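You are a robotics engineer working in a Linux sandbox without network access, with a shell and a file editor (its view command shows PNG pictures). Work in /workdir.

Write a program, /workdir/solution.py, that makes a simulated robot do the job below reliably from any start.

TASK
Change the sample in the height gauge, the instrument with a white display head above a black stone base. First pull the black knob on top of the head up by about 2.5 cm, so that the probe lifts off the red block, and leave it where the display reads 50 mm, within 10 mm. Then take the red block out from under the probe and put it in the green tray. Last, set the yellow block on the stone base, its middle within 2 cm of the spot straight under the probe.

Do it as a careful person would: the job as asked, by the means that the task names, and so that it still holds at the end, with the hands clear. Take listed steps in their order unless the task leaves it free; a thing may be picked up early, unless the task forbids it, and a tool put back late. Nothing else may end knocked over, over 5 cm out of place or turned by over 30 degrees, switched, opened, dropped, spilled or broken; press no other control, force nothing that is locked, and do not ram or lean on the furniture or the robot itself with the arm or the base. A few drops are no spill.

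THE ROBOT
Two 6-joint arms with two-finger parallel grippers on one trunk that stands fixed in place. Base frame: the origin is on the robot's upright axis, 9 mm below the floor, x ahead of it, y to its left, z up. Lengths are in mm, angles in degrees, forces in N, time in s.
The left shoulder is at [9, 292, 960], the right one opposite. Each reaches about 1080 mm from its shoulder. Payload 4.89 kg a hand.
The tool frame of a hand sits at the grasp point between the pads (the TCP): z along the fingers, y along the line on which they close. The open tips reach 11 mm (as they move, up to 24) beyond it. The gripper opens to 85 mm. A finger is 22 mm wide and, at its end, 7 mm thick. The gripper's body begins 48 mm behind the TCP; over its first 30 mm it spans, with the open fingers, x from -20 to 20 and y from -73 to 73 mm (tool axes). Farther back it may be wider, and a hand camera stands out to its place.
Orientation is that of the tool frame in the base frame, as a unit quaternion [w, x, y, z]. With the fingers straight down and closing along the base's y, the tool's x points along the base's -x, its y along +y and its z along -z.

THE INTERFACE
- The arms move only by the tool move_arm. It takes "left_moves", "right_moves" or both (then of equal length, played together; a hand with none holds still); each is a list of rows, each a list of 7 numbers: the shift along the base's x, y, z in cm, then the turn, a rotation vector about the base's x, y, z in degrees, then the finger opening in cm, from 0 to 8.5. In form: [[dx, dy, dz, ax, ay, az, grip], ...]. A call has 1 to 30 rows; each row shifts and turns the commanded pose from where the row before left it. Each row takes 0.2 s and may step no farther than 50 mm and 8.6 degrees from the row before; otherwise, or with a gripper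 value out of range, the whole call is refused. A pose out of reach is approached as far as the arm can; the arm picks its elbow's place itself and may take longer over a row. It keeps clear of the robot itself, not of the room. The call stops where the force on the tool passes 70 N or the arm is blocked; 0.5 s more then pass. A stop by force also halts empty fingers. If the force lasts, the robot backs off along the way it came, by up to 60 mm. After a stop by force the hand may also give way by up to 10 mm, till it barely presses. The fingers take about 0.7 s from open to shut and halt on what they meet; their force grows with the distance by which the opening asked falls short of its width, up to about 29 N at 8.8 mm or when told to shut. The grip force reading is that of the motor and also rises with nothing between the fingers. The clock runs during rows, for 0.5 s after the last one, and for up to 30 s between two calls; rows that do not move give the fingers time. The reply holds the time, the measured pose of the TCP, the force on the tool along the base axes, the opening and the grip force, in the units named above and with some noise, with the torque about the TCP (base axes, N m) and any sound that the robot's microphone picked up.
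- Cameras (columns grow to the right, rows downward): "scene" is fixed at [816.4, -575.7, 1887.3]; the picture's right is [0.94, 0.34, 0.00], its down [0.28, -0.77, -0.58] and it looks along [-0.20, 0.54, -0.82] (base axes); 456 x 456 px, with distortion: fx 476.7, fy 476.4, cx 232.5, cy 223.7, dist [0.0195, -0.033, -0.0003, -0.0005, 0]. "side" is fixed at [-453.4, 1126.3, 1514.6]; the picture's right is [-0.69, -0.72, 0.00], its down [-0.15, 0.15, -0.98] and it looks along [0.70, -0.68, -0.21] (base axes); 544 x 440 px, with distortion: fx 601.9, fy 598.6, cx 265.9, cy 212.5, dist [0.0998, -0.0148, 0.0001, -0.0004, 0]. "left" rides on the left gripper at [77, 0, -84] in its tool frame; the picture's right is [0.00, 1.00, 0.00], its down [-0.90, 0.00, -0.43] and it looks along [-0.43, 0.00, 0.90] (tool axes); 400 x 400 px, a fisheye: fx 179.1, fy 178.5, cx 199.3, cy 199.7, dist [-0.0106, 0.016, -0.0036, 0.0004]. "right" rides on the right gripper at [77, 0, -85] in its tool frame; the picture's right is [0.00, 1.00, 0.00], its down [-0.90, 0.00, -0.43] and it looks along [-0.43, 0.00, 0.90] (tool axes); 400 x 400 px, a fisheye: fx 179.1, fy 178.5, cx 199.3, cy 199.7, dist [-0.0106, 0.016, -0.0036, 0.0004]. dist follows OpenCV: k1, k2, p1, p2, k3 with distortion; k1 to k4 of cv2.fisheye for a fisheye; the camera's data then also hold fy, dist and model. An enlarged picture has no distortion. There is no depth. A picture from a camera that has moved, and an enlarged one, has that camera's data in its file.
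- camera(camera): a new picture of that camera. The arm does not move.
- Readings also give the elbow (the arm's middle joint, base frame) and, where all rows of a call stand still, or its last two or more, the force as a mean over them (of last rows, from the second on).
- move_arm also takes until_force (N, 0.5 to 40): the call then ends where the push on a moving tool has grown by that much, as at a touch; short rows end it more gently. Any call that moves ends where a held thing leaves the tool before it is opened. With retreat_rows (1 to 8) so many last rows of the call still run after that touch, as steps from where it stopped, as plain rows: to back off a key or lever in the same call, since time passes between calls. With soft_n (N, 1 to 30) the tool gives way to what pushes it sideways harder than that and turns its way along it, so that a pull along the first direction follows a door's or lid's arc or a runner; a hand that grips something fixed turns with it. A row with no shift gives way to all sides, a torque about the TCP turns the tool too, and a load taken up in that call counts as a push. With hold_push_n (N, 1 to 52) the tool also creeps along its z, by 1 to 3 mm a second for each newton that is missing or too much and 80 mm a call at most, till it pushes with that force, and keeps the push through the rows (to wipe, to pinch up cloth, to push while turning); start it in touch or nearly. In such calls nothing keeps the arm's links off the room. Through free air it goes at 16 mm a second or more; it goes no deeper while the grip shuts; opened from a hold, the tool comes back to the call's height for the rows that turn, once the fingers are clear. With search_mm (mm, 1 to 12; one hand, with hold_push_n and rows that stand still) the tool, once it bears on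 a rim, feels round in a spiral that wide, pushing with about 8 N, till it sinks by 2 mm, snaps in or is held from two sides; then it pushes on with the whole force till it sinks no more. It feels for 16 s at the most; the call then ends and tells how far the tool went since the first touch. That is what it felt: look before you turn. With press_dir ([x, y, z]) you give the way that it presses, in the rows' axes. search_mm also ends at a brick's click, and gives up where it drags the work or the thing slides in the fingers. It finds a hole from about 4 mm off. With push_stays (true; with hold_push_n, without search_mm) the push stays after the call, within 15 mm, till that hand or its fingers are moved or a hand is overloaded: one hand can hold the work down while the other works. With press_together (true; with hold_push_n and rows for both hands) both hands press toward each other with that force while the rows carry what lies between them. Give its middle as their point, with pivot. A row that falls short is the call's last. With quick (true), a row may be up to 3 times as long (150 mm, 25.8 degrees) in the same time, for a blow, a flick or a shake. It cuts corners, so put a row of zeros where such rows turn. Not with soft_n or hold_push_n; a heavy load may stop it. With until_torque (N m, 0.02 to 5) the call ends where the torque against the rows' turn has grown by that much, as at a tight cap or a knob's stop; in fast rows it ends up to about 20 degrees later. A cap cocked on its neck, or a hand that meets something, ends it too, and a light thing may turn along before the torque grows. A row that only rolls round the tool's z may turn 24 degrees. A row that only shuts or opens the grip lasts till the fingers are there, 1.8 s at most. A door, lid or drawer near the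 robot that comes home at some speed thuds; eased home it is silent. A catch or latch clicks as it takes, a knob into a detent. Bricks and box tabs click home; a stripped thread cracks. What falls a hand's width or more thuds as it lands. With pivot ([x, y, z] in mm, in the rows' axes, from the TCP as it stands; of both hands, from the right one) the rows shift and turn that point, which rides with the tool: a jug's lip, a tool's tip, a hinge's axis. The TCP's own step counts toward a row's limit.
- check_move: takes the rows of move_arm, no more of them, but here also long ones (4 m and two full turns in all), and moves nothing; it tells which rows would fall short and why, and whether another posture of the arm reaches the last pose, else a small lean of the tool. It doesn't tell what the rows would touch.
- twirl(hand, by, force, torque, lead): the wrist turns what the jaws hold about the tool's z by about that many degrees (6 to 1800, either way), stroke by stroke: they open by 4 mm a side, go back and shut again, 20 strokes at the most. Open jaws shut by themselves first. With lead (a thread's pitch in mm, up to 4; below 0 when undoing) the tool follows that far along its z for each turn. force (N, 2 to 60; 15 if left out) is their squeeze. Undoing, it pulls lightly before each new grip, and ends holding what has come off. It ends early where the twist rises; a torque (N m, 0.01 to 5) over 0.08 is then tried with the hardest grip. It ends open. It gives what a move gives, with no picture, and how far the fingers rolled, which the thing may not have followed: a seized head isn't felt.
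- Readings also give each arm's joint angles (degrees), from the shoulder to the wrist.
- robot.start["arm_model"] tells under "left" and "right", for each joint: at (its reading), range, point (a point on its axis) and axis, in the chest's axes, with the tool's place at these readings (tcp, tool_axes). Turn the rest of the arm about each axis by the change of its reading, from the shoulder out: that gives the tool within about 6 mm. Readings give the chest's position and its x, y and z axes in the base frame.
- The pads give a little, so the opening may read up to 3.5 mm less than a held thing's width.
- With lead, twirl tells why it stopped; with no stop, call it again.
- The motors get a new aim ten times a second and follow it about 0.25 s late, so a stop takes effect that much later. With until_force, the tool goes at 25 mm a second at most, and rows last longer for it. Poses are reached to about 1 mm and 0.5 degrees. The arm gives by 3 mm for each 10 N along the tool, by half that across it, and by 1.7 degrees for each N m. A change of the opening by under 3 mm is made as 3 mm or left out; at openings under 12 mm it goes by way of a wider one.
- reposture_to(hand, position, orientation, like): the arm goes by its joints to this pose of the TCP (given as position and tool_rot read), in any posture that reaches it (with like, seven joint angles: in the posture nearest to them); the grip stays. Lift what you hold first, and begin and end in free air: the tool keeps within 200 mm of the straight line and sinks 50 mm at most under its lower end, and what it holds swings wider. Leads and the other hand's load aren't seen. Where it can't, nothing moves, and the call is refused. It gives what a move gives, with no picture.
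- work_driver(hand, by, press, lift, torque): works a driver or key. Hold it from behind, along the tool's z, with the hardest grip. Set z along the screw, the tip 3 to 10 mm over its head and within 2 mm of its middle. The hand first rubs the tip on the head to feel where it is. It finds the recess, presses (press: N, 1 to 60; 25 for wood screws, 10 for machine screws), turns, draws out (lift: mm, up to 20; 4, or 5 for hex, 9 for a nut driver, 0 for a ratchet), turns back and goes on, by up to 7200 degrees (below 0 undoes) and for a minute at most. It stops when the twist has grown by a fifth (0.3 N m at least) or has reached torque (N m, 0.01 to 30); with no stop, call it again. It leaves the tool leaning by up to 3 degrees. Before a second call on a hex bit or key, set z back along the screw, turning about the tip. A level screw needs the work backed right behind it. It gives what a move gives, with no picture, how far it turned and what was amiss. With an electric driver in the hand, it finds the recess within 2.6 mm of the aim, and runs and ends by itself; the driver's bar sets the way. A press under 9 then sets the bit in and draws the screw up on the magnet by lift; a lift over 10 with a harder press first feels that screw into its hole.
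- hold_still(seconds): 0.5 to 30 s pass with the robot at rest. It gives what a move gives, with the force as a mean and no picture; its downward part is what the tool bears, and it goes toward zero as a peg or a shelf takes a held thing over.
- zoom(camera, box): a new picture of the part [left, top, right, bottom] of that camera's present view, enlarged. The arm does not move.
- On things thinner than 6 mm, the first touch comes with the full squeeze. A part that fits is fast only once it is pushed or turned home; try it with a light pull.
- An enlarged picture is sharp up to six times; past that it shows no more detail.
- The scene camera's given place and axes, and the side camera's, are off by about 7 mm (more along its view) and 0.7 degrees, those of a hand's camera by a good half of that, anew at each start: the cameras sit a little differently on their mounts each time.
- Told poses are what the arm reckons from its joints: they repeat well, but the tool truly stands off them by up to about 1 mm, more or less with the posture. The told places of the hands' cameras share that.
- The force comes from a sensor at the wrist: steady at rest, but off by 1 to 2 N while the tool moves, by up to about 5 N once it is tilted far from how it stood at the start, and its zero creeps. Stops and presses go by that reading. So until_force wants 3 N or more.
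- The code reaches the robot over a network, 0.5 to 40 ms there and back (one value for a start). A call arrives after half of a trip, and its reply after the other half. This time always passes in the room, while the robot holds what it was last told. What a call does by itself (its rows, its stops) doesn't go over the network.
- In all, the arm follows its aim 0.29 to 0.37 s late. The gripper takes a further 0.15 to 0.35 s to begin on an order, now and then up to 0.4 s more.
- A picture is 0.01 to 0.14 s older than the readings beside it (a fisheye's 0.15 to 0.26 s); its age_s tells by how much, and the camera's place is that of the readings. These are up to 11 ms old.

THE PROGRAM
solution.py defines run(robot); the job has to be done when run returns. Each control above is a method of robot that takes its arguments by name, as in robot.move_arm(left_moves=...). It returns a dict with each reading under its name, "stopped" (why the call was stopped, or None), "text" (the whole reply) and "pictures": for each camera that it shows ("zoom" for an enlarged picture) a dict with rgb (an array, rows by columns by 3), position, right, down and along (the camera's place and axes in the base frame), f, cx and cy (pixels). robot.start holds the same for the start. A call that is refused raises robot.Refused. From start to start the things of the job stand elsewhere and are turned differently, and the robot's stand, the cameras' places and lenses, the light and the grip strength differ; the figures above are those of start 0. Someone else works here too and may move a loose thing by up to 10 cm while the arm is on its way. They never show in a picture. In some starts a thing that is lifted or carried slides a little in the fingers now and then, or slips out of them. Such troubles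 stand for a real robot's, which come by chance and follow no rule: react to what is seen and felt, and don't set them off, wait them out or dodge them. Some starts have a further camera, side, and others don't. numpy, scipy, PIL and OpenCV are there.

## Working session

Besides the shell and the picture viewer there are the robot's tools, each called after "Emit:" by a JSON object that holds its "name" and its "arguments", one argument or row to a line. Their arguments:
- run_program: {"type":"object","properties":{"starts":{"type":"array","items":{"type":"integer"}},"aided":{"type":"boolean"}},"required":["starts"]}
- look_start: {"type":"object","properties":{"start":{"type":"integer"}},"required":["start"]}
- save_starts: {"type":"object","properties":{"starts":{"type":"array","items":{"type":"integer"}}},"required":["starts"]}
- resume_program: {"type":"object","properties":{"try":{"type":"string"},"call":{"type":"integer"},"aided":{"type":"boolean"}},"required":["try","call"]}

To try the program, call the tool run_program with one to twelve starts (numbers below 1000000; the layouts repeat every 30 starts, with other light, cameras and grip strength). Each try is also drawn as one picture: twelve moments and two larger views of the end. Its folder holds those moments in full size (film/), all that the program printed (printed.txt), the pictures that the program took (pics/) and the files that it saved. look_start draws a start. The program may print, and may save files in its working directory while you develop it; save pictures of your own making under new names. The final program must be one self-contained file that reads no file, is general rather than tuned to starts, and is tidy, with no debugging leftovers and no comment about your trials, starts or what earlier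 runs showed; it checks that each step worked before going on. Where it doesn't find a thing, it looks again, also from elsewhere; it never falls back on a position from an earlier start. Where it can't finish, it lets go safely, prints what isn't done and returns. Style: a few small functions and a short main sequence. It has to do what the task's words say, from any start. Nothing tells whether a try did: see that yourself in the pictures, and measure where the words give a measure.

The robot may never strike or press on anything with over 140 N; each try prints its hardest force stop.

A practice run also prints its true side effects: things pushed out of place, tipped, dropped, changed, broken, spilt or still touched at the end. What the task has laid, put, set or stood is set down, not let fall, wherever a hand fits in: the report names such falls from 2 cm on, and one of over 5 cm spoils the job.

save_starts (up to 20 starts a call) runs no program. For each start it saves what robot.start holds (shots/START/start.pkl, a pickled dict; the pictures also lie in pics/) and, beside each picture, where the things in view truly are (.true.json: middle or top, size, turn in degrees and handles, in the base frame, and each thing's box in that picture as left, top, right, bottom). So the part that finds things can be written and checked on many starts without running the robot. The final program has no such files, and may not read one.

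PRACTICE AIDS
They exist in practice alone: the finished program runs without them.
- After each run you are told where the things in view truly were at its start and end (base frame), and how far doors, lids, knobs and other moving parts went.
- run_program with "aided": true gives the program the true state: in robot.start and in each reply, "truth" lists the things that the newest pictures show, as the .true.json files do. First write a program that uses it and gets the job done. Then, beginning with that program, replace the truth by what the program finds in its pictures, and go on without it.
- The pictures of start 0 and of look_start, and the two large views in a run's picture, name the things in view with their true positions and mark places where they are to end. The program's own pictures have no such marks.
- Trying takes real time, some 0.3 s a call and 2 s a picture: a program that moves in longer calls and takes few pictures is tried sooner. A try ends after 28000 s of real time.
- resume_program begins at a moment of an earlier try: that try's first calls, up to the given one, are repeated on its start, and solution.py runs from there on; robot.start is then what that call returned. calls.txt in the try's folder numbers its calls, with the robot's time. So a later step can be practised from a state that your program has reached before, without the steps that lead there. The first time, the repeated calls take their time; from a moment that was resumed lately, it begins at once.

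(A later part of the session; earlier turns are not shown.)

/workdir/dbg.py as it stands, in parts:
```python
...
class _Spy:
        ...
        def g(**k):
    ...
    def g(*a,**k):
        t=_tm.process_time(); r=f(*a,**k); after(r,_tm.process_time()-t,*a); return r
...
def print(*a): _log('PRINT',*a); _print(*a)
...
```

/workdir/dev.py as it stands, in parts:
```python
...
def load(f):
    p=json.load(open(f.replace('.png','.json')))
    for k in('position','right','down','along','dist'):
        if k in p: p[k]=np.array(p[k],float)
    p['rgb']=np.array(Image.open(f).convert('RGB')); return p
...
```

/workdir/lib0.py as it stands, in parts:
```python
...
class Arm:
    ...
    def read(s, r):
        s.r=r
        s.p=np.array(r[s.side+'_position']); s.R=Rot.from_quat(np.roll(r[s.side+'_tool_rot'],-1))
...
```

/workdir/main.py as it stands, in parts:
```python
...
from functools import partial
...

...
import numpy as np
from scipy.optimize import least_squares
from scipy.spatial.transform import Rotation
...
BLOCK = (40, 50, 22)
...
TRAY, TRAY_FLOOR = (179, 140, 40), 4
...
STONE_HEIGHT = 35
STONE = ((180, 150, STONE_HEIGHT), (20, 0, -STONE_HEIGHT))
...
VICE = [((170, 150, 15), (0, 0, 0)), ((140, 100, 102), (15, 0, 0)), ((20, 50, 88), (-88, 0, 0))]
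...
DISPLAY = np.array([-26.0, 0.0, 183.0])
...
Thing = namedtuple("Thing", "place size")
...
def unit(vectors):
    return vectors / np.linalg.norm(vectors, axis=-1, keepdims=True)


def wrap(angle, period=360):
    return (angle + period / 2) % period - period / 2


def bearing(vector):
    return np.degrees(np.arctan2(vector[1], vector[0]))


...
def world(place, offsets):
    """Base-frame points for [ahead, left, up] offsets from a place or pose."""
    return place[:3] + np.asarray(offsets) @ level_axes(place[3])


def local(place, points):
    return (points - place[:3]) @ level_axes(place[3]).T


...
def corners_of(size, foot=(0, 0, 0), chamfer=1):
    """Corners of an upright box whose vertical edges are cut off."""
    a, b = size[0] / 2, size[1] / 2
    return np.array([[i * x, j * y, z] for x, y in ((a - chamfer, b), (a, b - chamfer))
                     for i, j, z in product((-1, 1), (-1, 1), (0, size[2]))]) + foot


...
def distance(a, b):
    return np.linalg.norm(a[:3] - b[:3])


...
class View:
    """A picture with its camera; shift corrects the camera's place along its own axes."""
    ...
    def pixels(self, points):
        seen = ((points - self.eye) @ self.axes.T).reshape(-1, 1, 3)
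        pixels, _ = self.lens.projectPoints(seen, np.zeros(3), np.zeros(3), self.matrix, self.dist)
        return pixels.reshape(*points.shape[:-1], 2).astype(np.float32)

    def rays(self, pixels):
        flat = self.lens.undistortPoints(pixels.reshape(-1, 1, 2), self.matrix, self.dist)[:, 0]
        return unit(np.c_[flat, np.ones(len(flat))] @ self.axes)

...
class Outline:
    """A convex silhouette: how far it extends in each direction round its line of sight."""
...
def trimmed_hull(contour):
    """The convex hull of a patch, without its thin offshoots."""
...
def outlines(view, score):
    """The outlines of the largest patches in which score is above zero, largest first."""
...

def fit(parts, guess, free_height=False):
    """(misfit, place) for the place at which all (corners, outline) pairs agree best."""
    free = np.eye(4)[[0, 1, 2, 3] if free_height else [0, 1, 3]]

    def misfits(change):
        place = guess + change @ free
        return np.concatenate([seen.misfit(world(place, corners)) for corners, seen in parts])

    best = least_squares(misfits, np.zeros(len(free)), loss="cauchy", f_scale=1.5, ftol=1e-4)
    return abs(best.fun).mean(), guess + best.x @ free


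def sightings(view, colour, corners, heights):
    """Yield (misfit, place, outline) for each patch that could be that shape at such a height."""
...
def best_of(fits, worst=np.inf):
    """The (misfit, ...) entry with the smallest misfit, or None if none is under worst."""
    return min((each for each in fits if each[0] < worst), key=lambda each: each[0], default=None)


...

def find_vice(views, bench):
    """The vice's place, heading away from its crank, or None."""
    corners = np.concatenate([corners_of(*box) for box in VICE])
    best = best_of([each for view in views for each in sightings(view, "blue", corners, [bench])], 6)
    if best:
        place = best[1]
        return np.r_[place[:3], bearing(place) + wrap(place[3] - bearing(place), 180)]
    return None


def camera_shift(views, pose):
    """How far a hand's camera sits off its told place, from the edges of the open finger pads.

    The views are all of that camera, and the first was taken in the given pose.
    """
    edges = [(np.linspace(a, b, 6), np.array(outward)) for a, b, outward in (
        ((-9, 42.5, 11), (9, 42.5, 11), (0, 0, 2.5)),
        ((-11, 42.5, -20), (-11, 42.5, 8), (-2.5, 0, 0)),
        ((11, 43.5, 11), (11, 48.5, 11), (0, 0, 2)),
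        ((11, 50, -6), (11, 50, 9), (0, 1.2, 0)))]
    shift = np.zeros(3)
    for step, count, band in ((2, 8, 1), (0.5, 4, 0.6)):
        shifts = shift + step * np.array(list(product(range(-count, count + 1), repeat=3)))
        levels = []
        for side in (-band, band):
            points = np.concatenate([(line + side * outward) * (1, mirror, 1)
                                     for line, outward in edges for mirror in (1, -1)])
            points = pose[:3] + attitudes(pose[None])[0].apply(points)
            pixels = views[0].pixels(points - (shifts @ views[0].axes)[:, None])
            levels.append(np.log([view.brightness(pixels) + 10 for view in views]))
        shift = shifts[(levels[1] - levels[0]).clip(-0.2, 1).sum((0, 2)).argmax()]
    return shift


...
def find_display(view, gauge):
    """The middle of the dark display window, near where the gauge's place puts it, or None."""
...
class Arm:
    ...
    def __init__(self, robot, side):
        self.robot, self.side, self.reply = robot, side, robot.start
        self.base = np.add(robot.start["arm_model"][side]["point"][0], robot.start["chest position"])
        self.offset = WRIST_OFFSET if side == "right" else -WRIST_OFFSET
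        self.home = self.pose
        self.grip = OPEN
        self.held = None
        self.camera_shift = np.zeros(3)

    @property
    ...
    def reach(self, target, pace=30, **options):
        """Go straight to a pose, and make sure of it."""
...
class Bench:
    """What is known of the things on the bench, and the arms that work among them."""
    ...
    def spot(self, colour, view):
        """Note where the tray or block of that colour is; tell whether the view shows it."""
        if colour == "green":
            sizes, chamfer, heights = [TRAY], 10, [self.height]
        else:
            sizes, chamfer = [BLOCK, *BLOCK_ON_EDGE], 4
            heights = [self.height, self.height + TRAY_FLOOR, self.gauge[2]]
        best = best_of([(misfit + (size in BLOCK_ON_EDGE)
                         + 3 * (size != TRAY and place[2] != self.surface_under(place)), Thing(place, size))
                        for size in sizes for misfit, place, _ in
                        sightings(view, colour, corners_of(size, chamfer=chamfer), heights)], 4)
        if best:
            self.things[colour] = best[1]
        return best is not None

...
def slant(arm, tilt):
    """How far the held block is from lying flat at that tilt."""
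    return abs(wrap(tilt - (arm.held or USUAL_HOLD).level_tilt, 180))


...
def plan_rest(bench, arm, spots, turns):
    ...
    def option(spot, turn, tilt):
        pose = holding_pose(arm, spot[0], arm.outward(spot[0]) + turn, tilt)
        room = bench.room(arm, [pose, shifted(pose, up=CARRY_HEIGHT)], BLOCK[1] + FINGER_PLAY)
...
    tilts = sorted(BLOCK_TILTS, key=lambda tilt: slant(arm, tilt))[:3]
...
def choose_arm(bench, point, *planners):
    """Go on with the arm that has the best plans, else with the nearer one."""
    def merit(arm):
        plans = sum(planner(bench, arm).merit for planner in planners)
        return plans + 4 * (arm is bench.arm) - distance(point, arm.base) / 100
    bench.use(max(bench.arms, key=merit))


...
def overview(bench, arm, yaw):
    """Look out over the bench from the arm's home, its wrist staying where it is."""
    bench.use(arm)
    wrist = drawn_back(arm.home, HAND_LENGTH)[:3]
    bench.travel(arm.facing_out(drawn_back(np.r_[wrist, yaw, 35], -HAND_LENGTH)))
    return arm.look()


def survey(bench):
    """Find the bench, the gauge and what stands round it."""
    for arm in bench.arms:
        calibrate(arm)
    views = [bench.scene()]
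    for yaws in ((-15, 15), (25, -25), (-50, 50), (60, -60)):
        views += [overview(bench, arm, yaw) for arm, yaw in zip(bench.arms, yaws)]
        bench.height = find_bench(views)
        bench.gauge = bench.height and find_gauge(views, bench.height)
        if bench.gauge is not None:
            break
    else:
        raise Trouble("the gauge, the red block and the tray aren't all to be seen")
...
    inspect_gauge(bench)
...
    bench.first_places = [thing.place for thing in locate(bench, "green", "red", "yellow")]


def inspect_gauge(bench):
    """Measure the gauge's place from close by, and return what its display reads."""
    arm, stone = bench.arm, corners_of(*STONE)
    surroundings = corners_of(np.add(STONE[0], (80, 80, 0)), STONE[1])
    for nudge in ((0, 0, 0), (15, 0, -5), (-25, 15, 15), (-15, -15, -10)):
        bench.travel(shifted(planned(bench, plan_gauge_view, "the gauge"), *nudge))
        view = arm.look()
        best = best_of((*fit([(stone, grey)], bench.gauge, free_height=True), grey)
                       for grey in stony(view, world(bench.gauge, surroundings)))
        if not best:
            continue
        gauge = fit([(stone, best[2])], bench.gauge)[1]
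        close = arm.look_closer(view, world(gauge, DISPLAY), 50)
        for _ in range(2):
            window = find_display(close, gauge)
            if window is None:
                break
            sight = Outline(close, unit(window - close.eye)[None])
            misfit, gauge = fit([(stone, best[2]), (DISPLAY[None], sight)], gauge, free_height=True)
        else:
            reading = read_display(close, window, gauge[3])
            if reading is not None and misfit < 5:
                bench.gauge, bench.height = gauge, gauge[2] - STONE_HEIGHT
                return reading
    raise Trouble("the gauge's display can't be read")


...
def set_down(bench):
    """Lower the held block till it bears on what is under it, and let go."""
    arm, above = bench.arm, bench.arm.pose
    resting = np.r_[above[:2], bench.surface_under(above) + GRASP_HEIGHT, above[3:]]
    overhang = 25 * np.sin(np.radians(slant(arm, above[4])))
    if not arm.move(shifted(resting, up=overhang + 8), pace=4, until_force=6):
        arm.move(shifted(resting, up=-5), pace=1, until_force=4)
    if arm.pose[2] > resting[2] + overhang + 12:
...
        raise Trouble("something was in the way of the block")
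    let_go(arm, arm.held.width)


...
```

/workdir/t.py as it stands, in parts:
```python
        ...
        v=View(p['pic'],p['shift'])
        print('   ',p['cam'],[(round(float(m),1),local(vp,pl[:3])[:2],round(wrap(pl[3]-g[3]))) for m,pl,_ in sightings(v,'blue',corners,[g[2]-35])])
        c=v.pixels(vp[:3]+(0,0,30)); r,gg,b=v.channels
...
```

View /tmp/m.png

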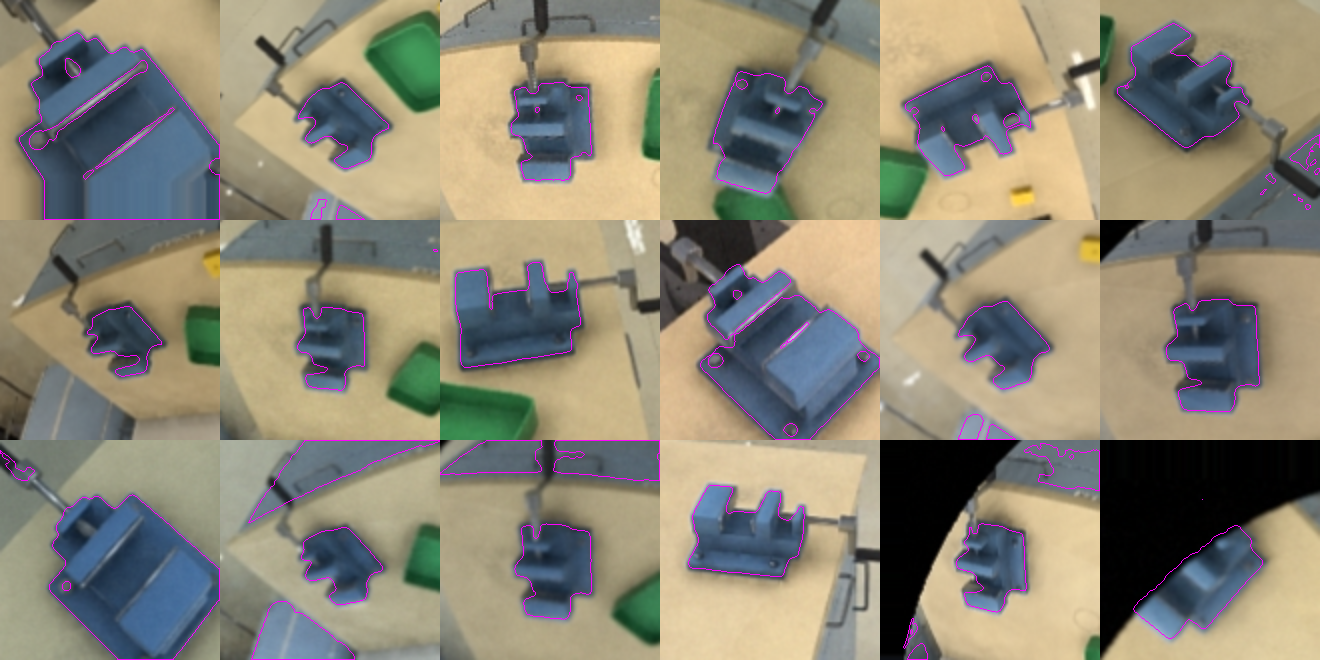

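```bash
cd /workdir && cat > ed.py <<'E'
class Ed:
    def __init__(s,f='main.py'): s.f=f; s.s=open(f).read()
    def between(s,a,b,new):
        i=s.s.index(a); j=s.s.index(b,i) if b else len(s.s); s.s=s.s[:i]+new+s.s[j:]
    def rep(s,a,b):
        assert s.s.count(a)==1,(a,s.s.count(a)); s.s=s.s.replace(a,b)
    def save(s):
        open(s.f,'w').write(s.s); open('solution.py','w').write(open('main.py').read()+open('dbg.py').read())
E
python3 - <<'E'
from ed import Ed
e=Ed()
e.rep('''def trimmed_hull(contour):
    """The convex hull of a patch, without its thin offshoots."""''','''def trimmed_hull(contour, trim):
    """The convex hull of a patch, without offshoots thinner than that share of it."""''')
e.rep('''    thin = 0.35 * depth.max()''','''    thin = trim * depth.max()''')
e.rep("def outlines(view, score):","def outlines(view, score, trim):")
e.rep("trimmed_hull(contour) - 1","trimmed_hull(contour, trim) - 1")
e.rep("(0.14,))","(0.14, 0.05, -0.03))")
e.rep('''    return [seen for level in levels for seen in outlines(view, strength - level)]''','''    trim = 0.35 if colour in ("red", "yellow") else 0  # the blocks are mirrored in the column
    return [seen for level in levels for seen in outlines(view, strength - level, trim)]''')
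e.rep("limit - level, -10))[:1]","limit - level, -10), trim=0.25)[:1]")
e.save()
E
sed -i "s/for m,pl,_ in sightings(v,'blue',corners,\[g\[2\]-35\])/for m,pl,_ in sightings(v,'blue',corners,[g[2]-35]) if m<8/" t.py; python3 t.py | cut -c1-170 | sed 's/array//g' | head -24
cat > ev_gauge.py <<'E'
import pickle,sys,glob
from main import *
np.set_printoptions(precision=1,suppress=True,linewidth=250)
stone=corners_of(*STONE); sur=corners_of(np.add(STONE[0], (80, 80, 0)), STONE[1])
for d in sorted(sum([glob.glob('runs/'+a+'*/views.pkl') for a in sys.argv[1:]],[])):
    P=pickle.load(open(d,'rb'))
    zi=[i for i,p in enumerate(P) if p['kind']=='zoom']
    for i in zi[:1]:
        p=P[i-1]; v=View(p['pic'],p['shift']); close=View(P[i]['pic'],p['shift'])
        a=p['T']['height gauge anvil']; g=np.r_[a['top'],a['yaw']+90]
        out=[]
        for grey in stony(v,world(g,sur)):
            m0,g0=fit([(stone,grey)],g,True)
            gg=g0
            for _ in range(2):
                w=find_display(close,gg); 
                if w is None: break
                m,gg=fit([(stone,grey),(DISPLAY[None],Outline(close,unit(w-close.eye)[None]))],gg,True)
            out+=[f'{m0:4.1f}',local(g,g0[:3]),f'{m:.1f}',local(g,gg[:3]),'|']
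        w=find_display(close,g)
        r=best_of(sightings(v,'red',corners_of(BLOCK,chamfer=4),[g[2]]))
        print(d[5:-10],p['cam'][0],*out,'win',local(g,w)-DISPLAY,'red',local(g,r[1][:3]),p['shift'])
E
python3 ev_gauge.py 009 010
```

```text
010_start1 jaw [ -57. -554.   46.] handle [-210. -554.    9.]
    scene []
    left [(4.9, ([ 49., -14.]), -4), (4.0, ([ 48., -11.]), -3)]
    right [(5.8, ([50., -5.]), -2), (6.3, ([30., -3.]), 1), (5.6, ([32., -0.]), -1)]
009_start2 jaw [ -61. -464.   46.] handle [-213. -464.   10.]
    left [(3.3, ([49.,  3.]), -180)]
    right [(5.5, ([38., -2.]), 5), (4.9, ([36., -4.]), 5), (4.4, ([35., -4.]), 3)]
    scene [(3.3, ([67., -3.]), 177), (2.9, ([66., -5.]), 0), (2.6, ([65., -4.]), 0)]
009_start3 jaw [   6. -529.   47.] handle [-146. -530.   10.]
    left [(7.3, ([41.,  0.]), 91), (6.8, ([49., 10.]), 1)]
    right [(5.7, ([52., -3.]), -1), (5.2, ([51., -3.]), -1)]
    scene [(3.1, ([ 47., -39.]), -2), (3.0, ([ 47., -39.]), -2), (3.4, ([ 46., -37.]), -6)]
010_start4 jaw [ -57. -578.   46.] handle [ -57. -578.   46.]
    scene [(2.9, ([35., -5.]), -2), (3.7, ([39., -6.]), 0)]
    left [(6.8, ([ 47., -15.]), 87), (3.8, ([42., -1.]), -2), (3.3, ([39.,  1.]), -2)]
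    right [(4.4, ([52., -2.]), -1), (3.6, ([50., -1.]), 0), (3.4, ([48., -1.]), 0)]
010_start5 jaw [ -97. -530.   46.] handle [-249. -530.   10.]
    scene [(2.0, ([49., -4.]), 0), (6.9, ([-292.,  180.]), -106), (2.3, ([49., -4.]), 0), (2.6, ([50., -4.]), 0)]
    left [(3.4, ([ 52., -10.]), -2), (2.5, ([44., -5.]), 0), (2.4, ([43., -5.]), 1)]
    right [(5.2, ([52.,  0.]), -2), (4.3, ([50.,  1.]), -1), (3.7, ([49.,  1.]), -1)]
010_start6 jaw [ -18. -529.   46.] handle [-171. -530.    9.]
    scene [(2.9, ([ 46., -31.]), 2), (3.0, ([ 48., -32.]), 3), (2.9, ([ 48., -32.]), 3)]
    left [(8.0, ([25.,  7.]), -2), (3.7, ([44.,  1.]), 0), (3.0, ([42.,  2.]), 0)]
    right []
009_start1 l  9.0 [-2.2 -2.1 -1. ] 4.9 [-2.4 -1.  -0.4] |  0.9 [ 1.8 -2.1 -4.8] 1.1 [ 0.  -0.9 -1.1] | win [-0.  -0.4 -0.9] red [-3.3 -1.6  0. ] [-2.  -3.5  2. ]
009_start2 l 10.3 [ 0.2  2.  -1.5] 5.3 [-0.1  1.8 -0.7] |  0.9 [ 3.9  2.3 -4.2] 0.7 [ 2.8  1.7 -1.7] | win [-0.   1.6 -0.6] red [-1.6  2.4  0. ] [ 2.   1.5 10.5]
009_start3 r  9.3 [-1.6 -1.3 -0.4] 4.9 [-2.1 -0.8  0.8] |  1.0 [ 2.6 -0.1 -4.8] 0.9 [ 0.4 -0.3  0. ] | win [-0.  -0.1  0.4] red [-1.7 -0.4  0. ] [ 0.5  0.  -0.5]
009_start4 l 10.5 [0.  0.1 0.4] 5.3 [-0.1  0.3  0.7] |  0.9 [10.8  0.8 -9.4] 0.7 [ 4.   0.2 -0.5] | win [-0.   0.1  0.6] red [0.1 0.4 0. ] [0.  0.  9.5]
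009_start5 r  9.9 [ 2.  -0.5  0.6] 4.9 [ 2.2 -0.7  0.1] |  0.9 [ 13.1   0.4 -10.3] 0.6 [ 5.7 -0.4 -1. ] | win [ 0.  -0.6  0.6] red [2.  0.6 0. ] [ 0.5 -1.5 -4.5]
009_start6 r 10.5 [ 4.5 -0.7 -1.1] 5.4 [ 4.6 -0.  -1.2] |  0.7 [ 24.2  -0.2 -18.5] 5.4 [ 24.2  -0.2 -18.5] | win [-0.  -0.4  0.1] red [1.6 0.1 0. ] [-1.  -2.5  6.5]
010_start1 l  7.5 [-0.1 -2.1 -3.1] 4.3 [-0.9 -1.1 -0.4] |  0.9 [ 2.7 -2.8 -4.8] 1.0 [ 1.6 -1.2 -1.4] | win [-0.  -0.9 -0.6] red [-1.  -1.9  0. ] [-2.5 -3.   3. ]
010_start4 l  9.0 [ 0.8  0.7 -2.4] 4.9 [0.1 0.5 0.5] |  0.8 [ 7.3  0.5 -5.6] 0.6 [ 4.3  0.4 -0.6] | win [-0.  -0.1  0.6] red [0.9 0.5 0. ] [ 0.  0. 10.]
010_start5 r  7.8 [ 3.5  0.2 -2.9] 4.2 [ 2.8 -0.1 -0.3] |  0.8 [ 9.5 -0.2 -7.1] 0.6 [ 6.  -0.3 -1.4] | win [ 0.  -0.6  0.6] red [2.2 0.1 0. ] [ 0.5 -1.5 -4.5]
010_start6 r  9.2 [ 4.9 -0.6 -2.4] 4.8 [ 4.7 -0.  -1.7] |  0.8 [ 18.2  -0.4 -14.2] 4.8 [ 18.2  -0.4 -14.2] | win [ 0.  -0.6 -0.1] red [ 2.2 -0.2  0. ] [-1.  -2.5  6.5]
```

```bash
cd /workdir && grep -v ' camera \| zoom \|~\|spot\|plan_' runs/010_start4/log.txt | grep -B3 -A1 -m2 "get there" | cut -c1-200;  grep -v ' camera \| zoom \|plan_\|read_d' runs/010_start1/log.txt | sed -n '/^#72/,/^#101/p' | cut -c1-130 | grep -v '^   ~ test'; grep plan_grasp runs/010_start1/log.txt | tail -3
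```

```text
#77 t=114.3 right 11r {'until_force': 6} [1015.6, -21.6, 899.9] F [-0.5, 1.5, 1.3] o 49.9 elb 27.4  
#78 t=118.0 right 15r {'until_force': 4} [1017.4, -20.4, 904.6] F [-0.6, 1.7, 0.9] o 49.9 elb 27.1  
#79 t=119.4 right 4r  [1013.5, -22.8, 919.6] F [-0.7, 1.8, 0.6] o 49.9 elb 25.9  
PRINT Trying again: the right hand didn't get there: None
#80 t=121.0 right 2r  [1014.8, -22.3, 940.2] F [-1.3, 1.7, 1.2] o 49.9 elb 25.3  
--
#84 t=126.5 right 11r {'until_force': 6} [1015.9, -21.8, 900.3] F [-1.0, 1.4, 1.8] o 49.9 elb 27.4  
#85 t=130.4 right 16r {'until_force': 4} [1017.4, -20.8, 904.8] F [-0.9, 1.5, 1.2] o 49.9 elb 27.3  
#86 t=131.9 right 4r  [1013.1, -23.2, 919.2] F [0.1, 1.3, 1.0] o 49.9 elb 26.1  
PRINT Trying again: the right hand didn't get there: None
#87 t=133.3 right 1r  [1014.8, -23.0, 930.3] F [-0.9, 2.1, 1.6] o 49.9 elb 25.1  
#72 t=95.7 left 14r {'until_force': 4} [745.7, -87.1, 881.3] F [0.5, -1.2, 1.9] o 50.1 elb 81.1 stopped in row 13 (left hand): the
#73 t=98.2 left 7r  [745.7, -87.0, 881.3] F [0.2, -0.9, 1.0] o 72.0 elb 81.1  
#74 t=100.0 left 6r  [726.7, -43.6, 932.7] F [0.1, -1.2, 0.6] o 72.0 elb 87.9  
#75 t=101.2 left 2r  [727.3, -43.9, 993.5] F [-0.3, -0.7, 0.0] o 72.0 elb 85.1  
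  spot green True [729.5 -75.3 850.9   3. ] (179, 140, 40) ERR [-0.5 -4.3 -1.1  0. ] 0.1s
  spot red True [748.8 -98.3 854.9 -66.2] (40, 50, 22) ERR [-0.2 -2.3 -1.1  0.8] 0.5s
  spot yellow True [ 894.3 -686.1  850.9    9.9] (40, 50, 22) ERR [ 251.3 -728.1   -1.1  -13.1] 1.1s
#80 t=108.9 left 16r  [402.4, 250.2, 1295.1] F [0.0, -0.2, -0.5] o 72.0 elb 78.6  
#81 t=114.7 right 25r  [913.5, -681.2, 982.0] F [0.1, 0.4, -0.5] o 85.1 elb 69.2  
  spot green False 0.0s
  spot yellow False 0.2s
  spot green True [728.2 -81.9 850.9   2.8] (179, 140, 40) ERR [ -1.8 -10.9  -1.1  -0.2] 0.0s
  spot yellow True [642.   30.7 850.9  20.3] (40, 50, 22) ERR [ -1.  -11.3  -1.1  -2.7] 0.9s
  spot yellow False 0.2s
  spot yellow True [642.   30.7 850.9  21.1] (40, 50, 22) ERR [ -1.  -11.3  -1.1  -1.9] 0.8s
#88 t=124.0 right 22r  [658.8, 17.7, 981.7] F [0.8, -0.3, 0.7] o 85.1 elb 78.6  
  spot green True [732.9 -76.4 850.9   2. ] (179, 140, 40) ERR [ 2.9 -5.4 -1.1 -1. ] 0.1s
  spot yellow True [646.2  40.  850.9  22. ] (40, 50, 22) ERR [ 3.2 -2.  -1.1 -1. ] 0.9s
#91 t=128.5 right 7r  [658.9, 17.7, 981.8] F [0.7, -0.4, 0.8] o 62.4 elb 78.6  
#92 t=130.4 right 6r  [627.4, 86.5, 922.7] F [0.3, -0.1, 1.3] o 62.4 elb 48.9  
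#93 t=133.5 right 3r {'until_force': 8} [642.8, 48.4, 877.9] F [0.2, -0.5, 1.5] o 62.4 elb 58.6  
  seen_elsewhere False 0.2s
#96 t=137.2 right 7r  [642.8, 48.4, 877.9] F [0.2, -0.4, 1.6] o 40.0 elb 58.5  
   ~ mark [645.0, 42.0, 863.0] 113.0 [852.0, 874.0]
#97 t=139.1 right 6r  [642.6, 48.8, 932.0] F [0.2, -0.5, 0.6] o 40.0 elb 55.2  
   ~ mark [645.0, 42.0, 916.0] 113.0 [905.0, 927.0]
#98 t=142.8 right 15r  [679.9, 231.4, 931.5] F [0.1, -0.1, -0.7] o 40.0 elb 63.4  
   ~ mark [686.0, 232.0, 916.0] -174.0 [905.0, 927.0]
#99 t=144.5 right 5r  [733.6, 238.6, 926.7] F [-2.6, 0.4, 0.6] o 40.0 elb 52.4  
   ~ mark [740.0, 239.0, 911.0] -173.0 [900.0, 923.0]
#100 t=145.6 right 2r {'until_force': 6} [734.8, 238.3, 919.4] F [0.4, 0.3, -0.7] o 40.0 elb 52.0  
   ~ mark [741.0, 239.0, 904.0] -173.0 [893.0, 915.0]
#101 t=148.3 right 12r {'until_force': 4} [733.7, 238.2, 913.5] F [0.8, 0.3, 0.4] o 40.0 elb 52.8 stopped in row 11 (right hand): 
  plan_grasp right 11.7 [638.6  39.5 877.9 -68.9  42. ] 0.0s
  plan_grasp right 11.7 [638.6  39.5 877.9 -68.9  42. ] 0.0s
  plan_grasp right 11.7 [642.7  48.7 877.9 -68.   42. ] 0.0s
```

```bash
cd /workdir && python3 - <<'E'
from ed import Ed
e=Ed()
e.between('def outlines(view','def fit(','''def outlines(view, score, trim, core=0):
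    """The outlines of the largest patches where score is above 0, and in part above core."""
    score = cv2.resize(score, None, fx=3, fy=3)
    mask = cv2.morphologyEx(np.uint8(score > 0), cv2.MORPH_OPEN, np.ones((7, 7), np.uint8))
    _, labels, stats, _ = cv2.connectedComponentsWithStats(mask)
    areas, cores = stats[:, 4], np.bincount(labels[score > core], minlength=len(stats))
    for label in 1 + np.argsort(-areas[1:])[:12]:
        x, y, width, height, area = stats[label]
        if area > 400 and cores[label] > area / 8:
            hull = trimmed_hull(labels[y:y + height, x:x + width] == label, trim) + (x, y)
            yield Outline(view, view.rays((hull - 1) / 3))


def coloured(view, colour):
    """The outlines of the patches of that colour, with more or less of what glare has paled."""
    r, g, b = view.channels
    excess, levels = {"red": (r - np.maximum(g, b) - abs(g - b), (0.42, 0.2, 0.08)),
                      "yellow": (np.minimum(r, g) - b - abs(r - g) / 2, (0.42, 0.32, 0.24, 0.1)),
                      "green": (g - np.maximum(r, b), (0.15, 0.08)),
                      "blue": (np.minimum(b - r, 5 * (b - g)), (0.12, 0.04, -0.03))}[colour]
    strength = excess / (np.max([r, g, b], 0) + 10)
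    trim = 0.35 if colour in ("red", "yellow") else 0  # the blocks are mirrored in the column
    return [seen for level in levels
            for seen in outlines(view, strength - level, trim, core=levels[0] - level)]


def stony(view, bounds):
    """The outlines of the largest dark patch and the largest grey patch within those points."""
    region = np.zeros(view.rgb.shape[:2], np.uint8)
    cv2.fillConvexPoly(region, cv2.convexHull(view.pixels(bounds)).astype(np.int32), 1)
    r, g, b = view.channels
    for level in (r + g + b, np.maximum(r, g) - b) if region.any() else ():
        limit = np.percentile(level[region > 0], [10, 90]).mean()
        yield from islice(outlines(view, np.where(region, limit - level, -10), trim=0.25), 1)


''')
e.between('def trimmed_hull','def outlines','''def trimmed_hull(patch, trim):
    """The convex hull of a patch, without offshoots thinner than that share of it."""
    patch = np.pad(binary_fill_holes(patch), 1).astype(np.uint8)
    depth = cv2.distanceTransform(patch, cv2.DIST_L2, 5)
    thin = trim * depth.max()
    patch[cv2.distanceTransform(np.uint8(depth < thin), cv2.DIST_L2, 5) > 1.4 * thin] = 0
    return cv2.convexHull(cv2.findNonZero(patch)) - 1


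''')
e.rep("from itertools import product, starmap","from itertools import islice, product, starmap")
e.rep("from scipy.optimize","from scipy.ndimage import binary_fill_holes\nfrom scipy.optimize")
e.between('def find_vice','def camera_shift','''def find_vice(views, gauge):
    """The vice's place, or None. It faces the bench's front, as the gauge does."""
    corners = np.concatenate([corners_of(*box) for box in VICE])
    best = best_of([fit([(corners, seen)], np.r_[place[:3], gauge[3]]) for view in views
                    for _, place, seen in sightings(view, "blue", corners, [gauge[2] - STONE_HEIGHT])], 7)
    return best and best[1]


''')
e.between('''        best = best_of((*fit([(stone, grey)], bench.gauge, free''','''        close = arm.look_closer''','''        parts = [(stone, dark) for dark in stony(view, world(bench.gauge, surroundings))][:1]
        if not parts:
            continue
        gauge = fit(parts, bench.gauge)[1]
''')
e.rep("fit([(stone, best[2]), (DISPLAY[None], sight)], gauge","fit(parts + [(DISPLAY[None], sight)], gauge")
e.rep("misfit < 5","misfit < 10")
e.rep('''    choose_arm(bench, bench.gauge, plan_gauge_view, partial(plan_knob, reading=BLOCK[2]))
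    inspect_gauge(bench)
    bench.vice = find_vice(views, bench.height)
''','''    beside = world(bench.gauge, (0, -450, 0))
    arm = min(bench.arms, key=lambda arm: distance(arm.home, beside))
    views.append(overview(bench, arm, bearing(beside - arm.home[:3])))
    choose_arm(bench, bench.gauge, plan_gauge_view, partial(plan_knob, reading=BLOCK[2]))
    inspect_gauge(bench)
    bench.vice = find_vice(views[1:], bench.gauge)
    if bench.vice is None:
        bench.vice = find_vice(views[:1], bench.gauge)
''')
e.rep('''sightings(view, colour, corners_of(size, chamfer=chamfer), heights)], 4)''','''sightings(view, colour, corners_of(size, chamfer=chamfer), heights)
                        if distance(place, self.gauge) < 750], 4)''')
e.rep('''        return room, spot[1] + abs(turn) / 40 + slant(arm, tilt) / 2, pose''','''        hindrances = sum(np.linalg.norm((pose - each)[:4]) < 50 for each in arm.hindered_at)
        return room, spot[1] + abs(turn) / 40 + slant(arm, tilt) / 2 + 15 * hindrances, pose''')
e.rep('''        self.held = None
        self.camera_shift''','''        self.held = None
        self.hindered_at = []
        self.camera_shift''')
e.rep('''        arm.reach(above, pace=10)
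        raise''','''        arm.hindered_at.append(resting)
        arm.reach(above, pace=10)
        raise''')
e.save()
E
cat > ev_spot.py <<'E'
import pickle,sys,glob
from multiprocessing import Pool
from main import *
cv2.setNumThreads(1)
np.set_printoptions(precision=0,suppress=True,linewidth=250)
N={'red':('test block',90),'yellow':('marked drilling block',90),'green':('finished parts tray',0)}
def tp(T,c):
    t=T[N[c][0]]; return np.r_[t['centre'][:2],t['foot_top_z'][0],t['yaw']+N[c][1]]
def one(d):
    P=pickle.load(open(d,'rb')); out=[]; last=None
    for p in P:
        if p['kind']=='zoom' or p['gauge'] is None or p['held']: continue
        if last is not None and np.allclose(last,p['pic']['position'],atol=2): continue
        last=p['pic']['position']
        b=Bench.__new__(Bench); a=p['T']['height gauge anvil']; b.gauge=np.r_[a['top'],a['yaw']+90]; b.height=b.gauge[2]-35
        v=View(p['pic'],p['shift'])
        for c in N:
            b.things={'green':Thing(tp(p['T'],'green'),TRAY)}
            if b.spot(c,v):
                t=tp(p['T'],c); q=b.things[c]; ray=t[:3]-v.eye
                out.append((d[5:-10],p['n'],p['cam'],c,round(distance(q.place,t)),round(abs(wrap(q.place[3]-t[3],180))),q.size[2],round(np.linalg.norm(ray)),round(np.degrees(np.arcsin(-unit(ray)[2])))))
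    return out
if __name__=='__main__':
    R=sum(Pool(2).map(one,sorted(sum([glob.glob('runs/'+a+'*/views.pkl') for a in sys.argv[1:]],[]))),[])
    pickle.dump(R,open('/tmp/spots.pkl','wb')); print(len(R))
    for r in R:
        if r[4]>(45 if r[2]=='scene' else 20) or (r[3]!='green' and r[6]!=22): print(*r)
E
OMP_NUM_THREADS=1 python3 ev_spot.py 009 010
```

```text
265
009_start1 68 left red 85 53 22 330 15
009_start2 87 left green 41 54 40 467 11
009_start3 82 right red 38 55 22 462 18
009_start4 89 right green 21 21 40 463 11
009_start5 99 right red 25 4 22 400 21
009_start6 81 right green 23 0 40 562 9
009_start6 84 right green 24 0 40 561 9
010_start1 95 right green 81 55 40 261 9
```

Emit:
{"name": "run_program", "arguments": {
  "starts": [4,7,8,9,10,11,12,13],
  "aided": true
}}

```text
start 4: the program ran to its end; ended at 168 s after 148 calls; force stops 0; side effects: none; picture: runs/011_start4/film.png
truly, at the start (base frame, mm): height gauge probe middle [733.0, 290.0, 1073.0], slid to 46.4 (shut 0.0, open 70.0); test block middle [733.0, 290.0, 906.0], turned -87.0 degrees; finished parts tray middle [1020.0, -18.0, 880.0], turned 127.0 degrees; marked drilling block middle [644.0, 5.0, 871.0], turned 59.0 degrees; height gauge anvil top [733.0, 290.0, 895.0], turned -87.0 degrees; height gauge zero button middle [705.0, 289.0, 1056.0], slid to -0.0 (shut 0.0, open 3.0)
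truly, at the end (base frame, mm): height gauge probe middle [733.0, 290.0, 1100.0], slid to 19.9 (shut 0.0, open 70.0); test block middle [767.0, 327.0, 906.0], turned -87.0 degrees; finished parts tray middle [1020.0, -18.0, 880.0], turned 127.0 degrees; marked drilling block middle [644.0, 5.0, 871.0], turned 59.0 degrees; height gauge anvil top [733.0, 290.0, 895.0], turned -87.0 degrees; height gauge zero button middle [705.0, 289.0, 1056.0], slid to -0.0 (shut 0.0, open 3.0)
truly, parts that move: height gauge probe slides from 0 (shut) to 70 (open) mm: 46.4 at the start, 19.9 to 46.5 on the way, 19.9 at the end; height gauge zero button slides from 0 (shut) to 3 (open) mm: -0 at the start, -0 to -0 on the way, -0 at the end; bend tester lever turns from 0 (shut) to 70 (open) degrees: -0 at the start, -0 to -0 on the way, -0 at the end; test bars drawer slides from 0 (shut) to 340 (open) mm: 0 at the start, 0 to 0 on the way, 0 at the end; bend tester zero button slides from 0 (shut) to 3 (open) mm: -0 at the start, -0 to -0 on the way, -0 at the end; bend tester ram slides from 0 (shut) to 50 (open) mm: -0 at the start, -0 to -0 on the way, -0 at the end
Trying again: the red block wasn't between the fingers
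Trying again: the red block is out of reach or hemmed in
Trying again: the red block is out of reach or hemmed in
Trying again: the red block is out of reach or hemmed in
Trying again: the red block is out of reach or hemmed in
Trying again: the red block is out of reach or hemmed in
Trying again: the red block is out of reach or hemmed in
Trying again: the red block is out of reach or hemmed in
Trying again: the red block is out of reach or hemmed in
Trying again: the red block is out of reach or hemmed in
Trying again: the red block is out of reach or hemmed in
Trying again: the red block is out of reach or hemmed in
Not done: putting the red block in the tray; setting the yellow block under the probe (it didn't come right after many attempts)

start 7: the program ran to its end; ended at 195 s after 139 calls; force stops 0; side effects: none; picture: runs/011_start7/film.png
truly, at the start (base frame, mm): height gauge probe middle [775.0, 347.0, 1063.0], slid to 46.4 (shut 0.0, open 70.0); test block middle [775.0, 347.0, 895.0], turned -93.0 degrees; finished parts tray middle [983.0, -6.0, 869.0], turned -61.0 degrees; marked drilling block middle [670.0, 111.0, 860.0], turned 34.0 degrees; height gauge anvil top [775.0, 347.0, 884.0], turned -93.0 degrees
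truly, at the end (base frame, mm): height gauge probe middle [775.0, 347.0, 1088.0], slid to 20.7 (shut 0.0, open 70.0); test block middle [1004.0, 5.0, 864.0], turned -174.0 degrees; finished parts tray middle [983.0, -6.0, 869.0], turned -61.0 degrees; marked drilling block middle [775.0, 348.0, 895.0], turned -3.0 degrees; height gauge anvil top [775.0, 347.0, 884.0], turned -93.0 degrees
truly, parts that move: height gauge probe slides from 0 (shut) to 70 (open) mm: 46.4 at the start, 20.6 to 46.4 on the way, 20.7 at the end; height gauge zero button slides from 0 (shut) to 3 (open) mm: -0 at the start, -0 to -0 on the way, -0 at the end; bend tester lever turns from 0 (shut) to 70 (open) degrees: -0 at the start, -0 to -0 on the way, -0 at the end; test bars drawer slides from 0 (shut) to 340 (open) mm: 0 at the start, 0 to 0 on the way, 0 at the end; bend tester zero button slides from 0 (shut) to 3 (open) mm: -0 at the start, -0 to -0 on the way, -0 at the end; bend tester ram slides from 0 (shut) to 50 (open) mm: -0 at the start, -0 to -0 on the way, -0 at the end; bench vice jaw slides from 0 (shut) to 45 (open) mm: 0 at the start, 0 to 0 on the way, 0 at the end; nozzles drawer slides from 0 (shut) to 340 (open) mm: 0 at the start, 0 to 0 on the way, 0 at the end
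Trying again: the block slipped out of the fingers
Trying again: the block slipped out of the fingers
The sample is changed.

start 8: the program ran to its end; ended at 151 s after 110 calls; force stops 0; side effects: none; picture: runs/011_start8/film.png
truly, at the start (base frame, mm): height gauge probe middle [1025.0, -310.0, 1061.0], slid to 46.4 (shut 0.0, open 70.0); test block middle [1025.0, -310.0, 893.0], turned -134.0 degrees; finished parts tray middle [997.0, -618.0, 867.0], turned -138.0 degrees; marked drilling block middle [785.0, -412.0, 858.0], turned -66.0 degrees; height gauge anvil top [1025.0, -310.0, 882.0], turned -134.0 degrees
truly, at the end (base frame, mm): height gauge probe middle [1026.0, -310.0, 1086.0], slid to 20.6 (shut 0.0, open 70.0); test block middle [1002.0, -622.0, 862.0], turned -132.0 degrees; finished parts tray middle [997.0, -618.0, 867.0], turned -138.0 degrees; marked drilling block middle [1024.0, -309.0, 893.0], turned -45.0 degrees; height gauge anvil top [1026.0, -310.0, 882.0], turned -134.0 degrees
truly, parts that move: height gauge probe slides from 0 (shut) to 70 (open) mm: 46.4 at the start, 20.5 to 46.5 on the way, 20.6 at the end; height gauge zero button slides from 0 (shut) to 3 (open) mm: -0 at the start, -0 to -0 on the way, -0 at the end; bend tester lever turns from 0 (shut) to 70 (open) degrees: -0 at the start, -0 to -0 on the way, -0 at the end; test bars drawer slides from 0 (shut) to 340 (open) mm: 0 at the start, 0 to 0 on the way, 0 at the end; bend tester zero button slides from 0 (shut) to 3 (open) mm: -0 at the start, -0 to -0 on the way, -0 at the end; bend tester ram slides from 0 (shut) to 50 (open) mm: -0 at the start, -0 to -0 on the way, -0 at the end; bench vice jaw slides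 from 0 (shut) to 45 (open) mm: 0 at the start, 0 to 0 on the way, 0 at the end; nozzles drawer slides from 0 (shut) to 340 (open) mm: 0 at the start, 0 to 0 on the way, 0 at the end
The sample is changed.

start 9: the program ran to its end; ended at 193 s after 188 calls; force stops 0; side effects: none; picture: runs/011_start9/film.png
truly, at the start (base frame, mm): height gauge probe middle [789.0, 210.0, 1064.0], slid to 46.4 (shut 0.0, open 70.0); test block middle [789.0, 210.0, 896.0], turned -84.0 degrees; finished parts tray middle [1052.0, -82.0, 870.0], turned 81.0 degrees; marked drilling block middle [700.0, 75.0, 861.0], turned 138.0 degrees; height gauge anvil top [789.0, 210.0, 885.0], turned -84.0 degrees
truly, at the end (base frame, mm): height gauge probe middle [789.0, 210.0, 1089.0], slid to 21.0 (shut 0.0, open 70.0); test block middle [1058.0, -81.0, 865.0], turned -87.0 degrees; finished parts tray middle [1052.0, -82.0, 870.0], turned 81.0 degrees; marked drilling block middle [789.0, 207.0, 896.0], turned 96.0 degrees; height gauge anvil top [789.0, 210.0, 885.0], turned -84.0 degrees
truly, parts that move: height gauge probe slides from 0 (shut) to 70 (open) mm: 46.4 at the start, 20.9 to 46.6 on the way, 21 at the end; height gauge zero button slides from 0 (shut) to 3 (open) mm: -0 at the start, -0 to -0 on the way, -0 at the end; bend tester lever turns from 0 (shut) to 70 (open) degrees: -0 at the start, -0 to -0 on the way, -0 at the end; test bars drawer slides from 0 (shut) to 340 (open) mm: 0 at the start, 0 to 0 on the way, 0 at the end; bend tester zero button slides from 0 (shut) to 3 (open) mm: -0 at the start, -0 to -0 on the way, -0 at the end; bend tester ram slides from 0 (shut) to 50 (open) mm: -0 at the start, -0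 to -0 on the way, -0 at the end; bench vice jaw slides from 0 (shut) to 45 (open) mm: 0 at the start, 0 to 0 on the way, 0 at the end; nozzles drawer slides from 0 (shut) to 340 (open) mm: 0 at the start, 0 to 0 on the way, 0 at the end
Trying again: the gauge's display can't be read
Trying again: the gauge's display can't be read
Trying again: the gauge's display can't be read
Trying again: the gauge's display can't be read
The sample is changed.

start 10: the program ran to its end; ended at 159 s after 124 calls; force stops 0; side effects: none; picture: runs/011_start10/film.png
truly, at the start (base frame, mm): height gauge probe middle [855.0, 163.0, 1055.0], slid to 46.4 (shut 0.0, open 70.0); test block middle [855.0, 163.0, 887.0], turned -87.0 degrees; finished parts tray middle [920.0, -198.0, 861.0], turned -22.0 degrees; marked drilling block middle [779.0, -41.0, 852.0], turned 135.0 degrees; height gauge anvil top [855.0, 163.0, 876.0], turned -87.0 degrees
truly, at the end (base frame, mm): height gauge probe middle [855.0, 163.0, 1080.0], slid to 21.3 (shut 0.0, open 70.0); test block middle [923.0, -195.0, 856.0], turned -16.0 degrees; finished parts tray middle [920.0, -198.0, 861.0], turned -22.0 degrees; marked drilling block middle [854.0, 160.0, 887.0], turned 93.0 degrees; height gauge anvil top [855.0, 163.0, 876.0], turned -87.0 degrees
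truly, parts that move: height gauge probe slides from 0 (shut) to 70 (open) mm: 46.4 at the start, 21.2 to 47 on the way, 21.3 at the end; bend tester lever turns from 0 (shut) to 70 (open) degrees: -0 at the start, -0 to -0 on the way, -0 at the end; bend tester ram slides from 0 (shut) to 50 (open) mm: -0 at the start, -0 to -0 on the way, -0 at the end; test bars drawer slides from 0 (shut) to 340 (open) mm: 0 at the start, 0 to 0 on the way, 0 at the end; height gauge zero button slides from 0 (shut) to 3 (open) mm: -0 at the start, -0 to -0 on the way, -0 at the end; bend tester zero button slides from 0 (shut) to 3 (open) mm: -0 at the start, -0 to -0 on the way, -0 at the end; bench vice jaw slides from 0 (shut) to 45 (open) mm: 0 at the start, 0 to 0 on the way, 0 at the end; nozzles drawer slides from 0 (shut) to 340 (open) mm: 0 at the start, 0 to 0 on the way, 0 at the end
Trying again: the block slipped out of the fingers
The sample is changed.

start 11: the program ran to its end; ended at 173 s after 123 calls; force stops 0; side effects: none; picture: runs/011_start11/film.png
truly, at the start (base frame, mm): height gauge probe middle [885.0, -30.0, 1059.0], slid to 46.4 (shut 0.0, open 70.0); test block middle [885.0, -30.0, 892.0], turned -97.0 degrees; finished parts tray middle [1015.0, -433.0, 866.0], turned 133.0 degrees; marked drilling block middle [765.0, -41.0, 857.0], turned -148.0 degrees; height gauge anvil top [885.0, -30.0, 881.0], turned -97.0 degrees
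truly, at the end (base frame, mm): height gauge probe middle [885.0, -30.0, 1084.0], slid to 21.4 (shut 0.0, open 70.0); test block middle [1033.0, -407.0, 861.0], turned -29.0 degrees; finished parts tray middle [1015.0, -433.0, 866.0], turned 133.0 degrees; marked drilling block middle [884.0, -30.0, 892.0], turned 173.0 degrees; height gauge anvil top [885.0, -30.0, 881.0], turned -97.0 degrees
truly, parts that move: height gauge probe slides from 0 (shut) to 70 (open) mm: 46.4 at the start, 21.3 to 46.6 on the way, 21.4 at the end; height gauge zero button slides from 0 (shut) to 3 (open) mm: -0 at the start, -0 to -0 on the way, -0 at the end; test bars drawer slides from 0 (shut) to 340 (open) mm: 0 at the start, 0 to 0 on the way, 0 at the end; bench vice jaw slides from 0 (shut) to 45 (open) mm: 0 at the start, 0 to 0 on the way, 0 at the end; nozzles drawer slides from 0 (shut) to 340 (open) mm: 0 at the start, 0 to 0 on the way, 0 at the end; bench vice handle turns from 0 (shut) to 360 (open) degrees: 0 at the start, 0 to 0 on the way, 0 at the end
Trying again: the red block wasn't between the fingers
The sample is changed.

start 12: the program ran to its end; ended at 150 s after 109 calls; force stops 0; side effects: none; picture: runs/011_start12/film.png
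truly, at the start (base frame, mm): height gauge probe middle [846.0, 102.0, 1067.0], slid to 46.4 (shut 0.0, open 70.0); test block middle [846.0, 102.0, 900.0], turned -85.0 degrees; finished parts tray middle [937.0, -227.0, 874.0], turned 128.0 degrees; marked drilling block middle [721.0, -115.0, 865.0], turned 155.0 degrees; height gauge anvil top [846.0, 102.0, 889.0], turned -85.0 degrees
truly, at the end (base frame, mm): height gauge probe middle [846.0, 102.0, 1093.0], slid to 21.0 (shut 0.0, open 70.0); test block middle [940.0, -225.0, 869.0], turned -48.0 degrees; finished parts tray middle [937.0, -227.0, 874.0], turned 128.0 degrees; marked drilling block middle [846.0, 101.0, 900.0], turned -174.0 degrees; height gauge anvil top [846.0, 102.0, 889.0], turned -85.0 degrees
truly, parts that move: height gauge probe slides from 0 (shut) to 70 (open) mm: 46.4 at the start, 20.9 to 46.6 on the way, 21 at the end; bend tester lever turns from 0 (shut) to 70 (open) degrees: -0 at the start, -0 to -0 on the way, -0 at the end; test bars drawer slides from 0 (shut) to 340 (open) mm: 0 at the start, 0 to 0 on the way, 0 at the end; bend tester zero button slides from 0 (shut) to 3 (open) mm: -0 at the start, -0 to -0 on the way, -0 at the end; bend tester ram slides from 0 (shut) to 50 (open) mm: -0 at the start, -0 to -0 on the way, -0 at the end; height gauge zero button slides from 0 (shut) to 3 (open) mm: -0 at the start, -0 to -0 on the way, -0 at the end; bench vice jaw slides from 0 (shut) to 45 (open) mm: 0 at the start, 0 to 0 on the way, 0 at the end; nozzles drawer slides from 0 (shut) to 340 (open) mm: 0 at the start, 0 to 0 on the way, 0 at the end
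The sample is changed.

start 13: the program ran to its end; ended at 178 s after 133 calls; force stops 0; side effects: none; picture: runs/011_start13/film.png
truly, at the start (base frame, mm): height gauge probe middle [737.0, 290.0, 1061.0], slid to 46.4 (shut 0.0, open 70.0); test block middle [737.0, 290.0, 894.0], turned -86.0 degrees; finished parts tray middle [857.0, 82.0, 868.0], turned 16.0 degrees; marked drilling block middle [596.0, 184.0, 859.0], turned 70.0 degrees; height gauge anvil top [737.0, 290.0, 883.0], turned -86.0 degrees; height gauge zero button middle [709.0, 287.0, 1044.0], slid to -0.0 (shut 0.0, open 3.0)
truly, at the end (base frame, mm): height gauge probe middle [737.0, 290.0, 1087.0], slid to 20.7 (shut 0.0, open 70.0); test block middle [850.0, 105.0, 863.0], turned 4.0 degrees; finished parts tray middle [857.0, 82.0, 868.0], turned 16.0 degrees; marked drilling block middle [734.0, 289.0, 894.0], turned 94.0 degrees; height gauge anvil top [737.0, 290.0, 883.0], turned -86.0 degrees; height gauge zero button middle [709.0, 287.0, 1044.0], slid to -0.0 (shut 0.0, open 3.0)
truly, parts that move: height gauge probe slides from 0 (shut) to 70 (open) mm: 46.4 at the start, 20.6 to 46.4 on the way, 20.7 at the end; height gauge zero button slides from 0 (shut) to 3 (open) mm: -0 at the start, -0 to -0 on the way, -0 at the end; bench vice handle turns from 0 (shut) to 360 (open) degrees: 0 at the start, 0 to 0 on the way, 0 at the end; bench vice jaw slides from 0 (shut) to 45 (open) mm: 0 at the start, 0 to 0 on the way, 0 at the end; test bars drawer slides from 0 (shut) to 340 (open) mm: 0 at the start, 0 to 0 on the way, 0 at the end; nozzles drawer slides from 0 (shut) to 340 (open) mm: 0 at the start, 0 to 0 on the way, 0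 at the end
Trying again: the yellow block wasn't between the fingers
The sample is changed.
```

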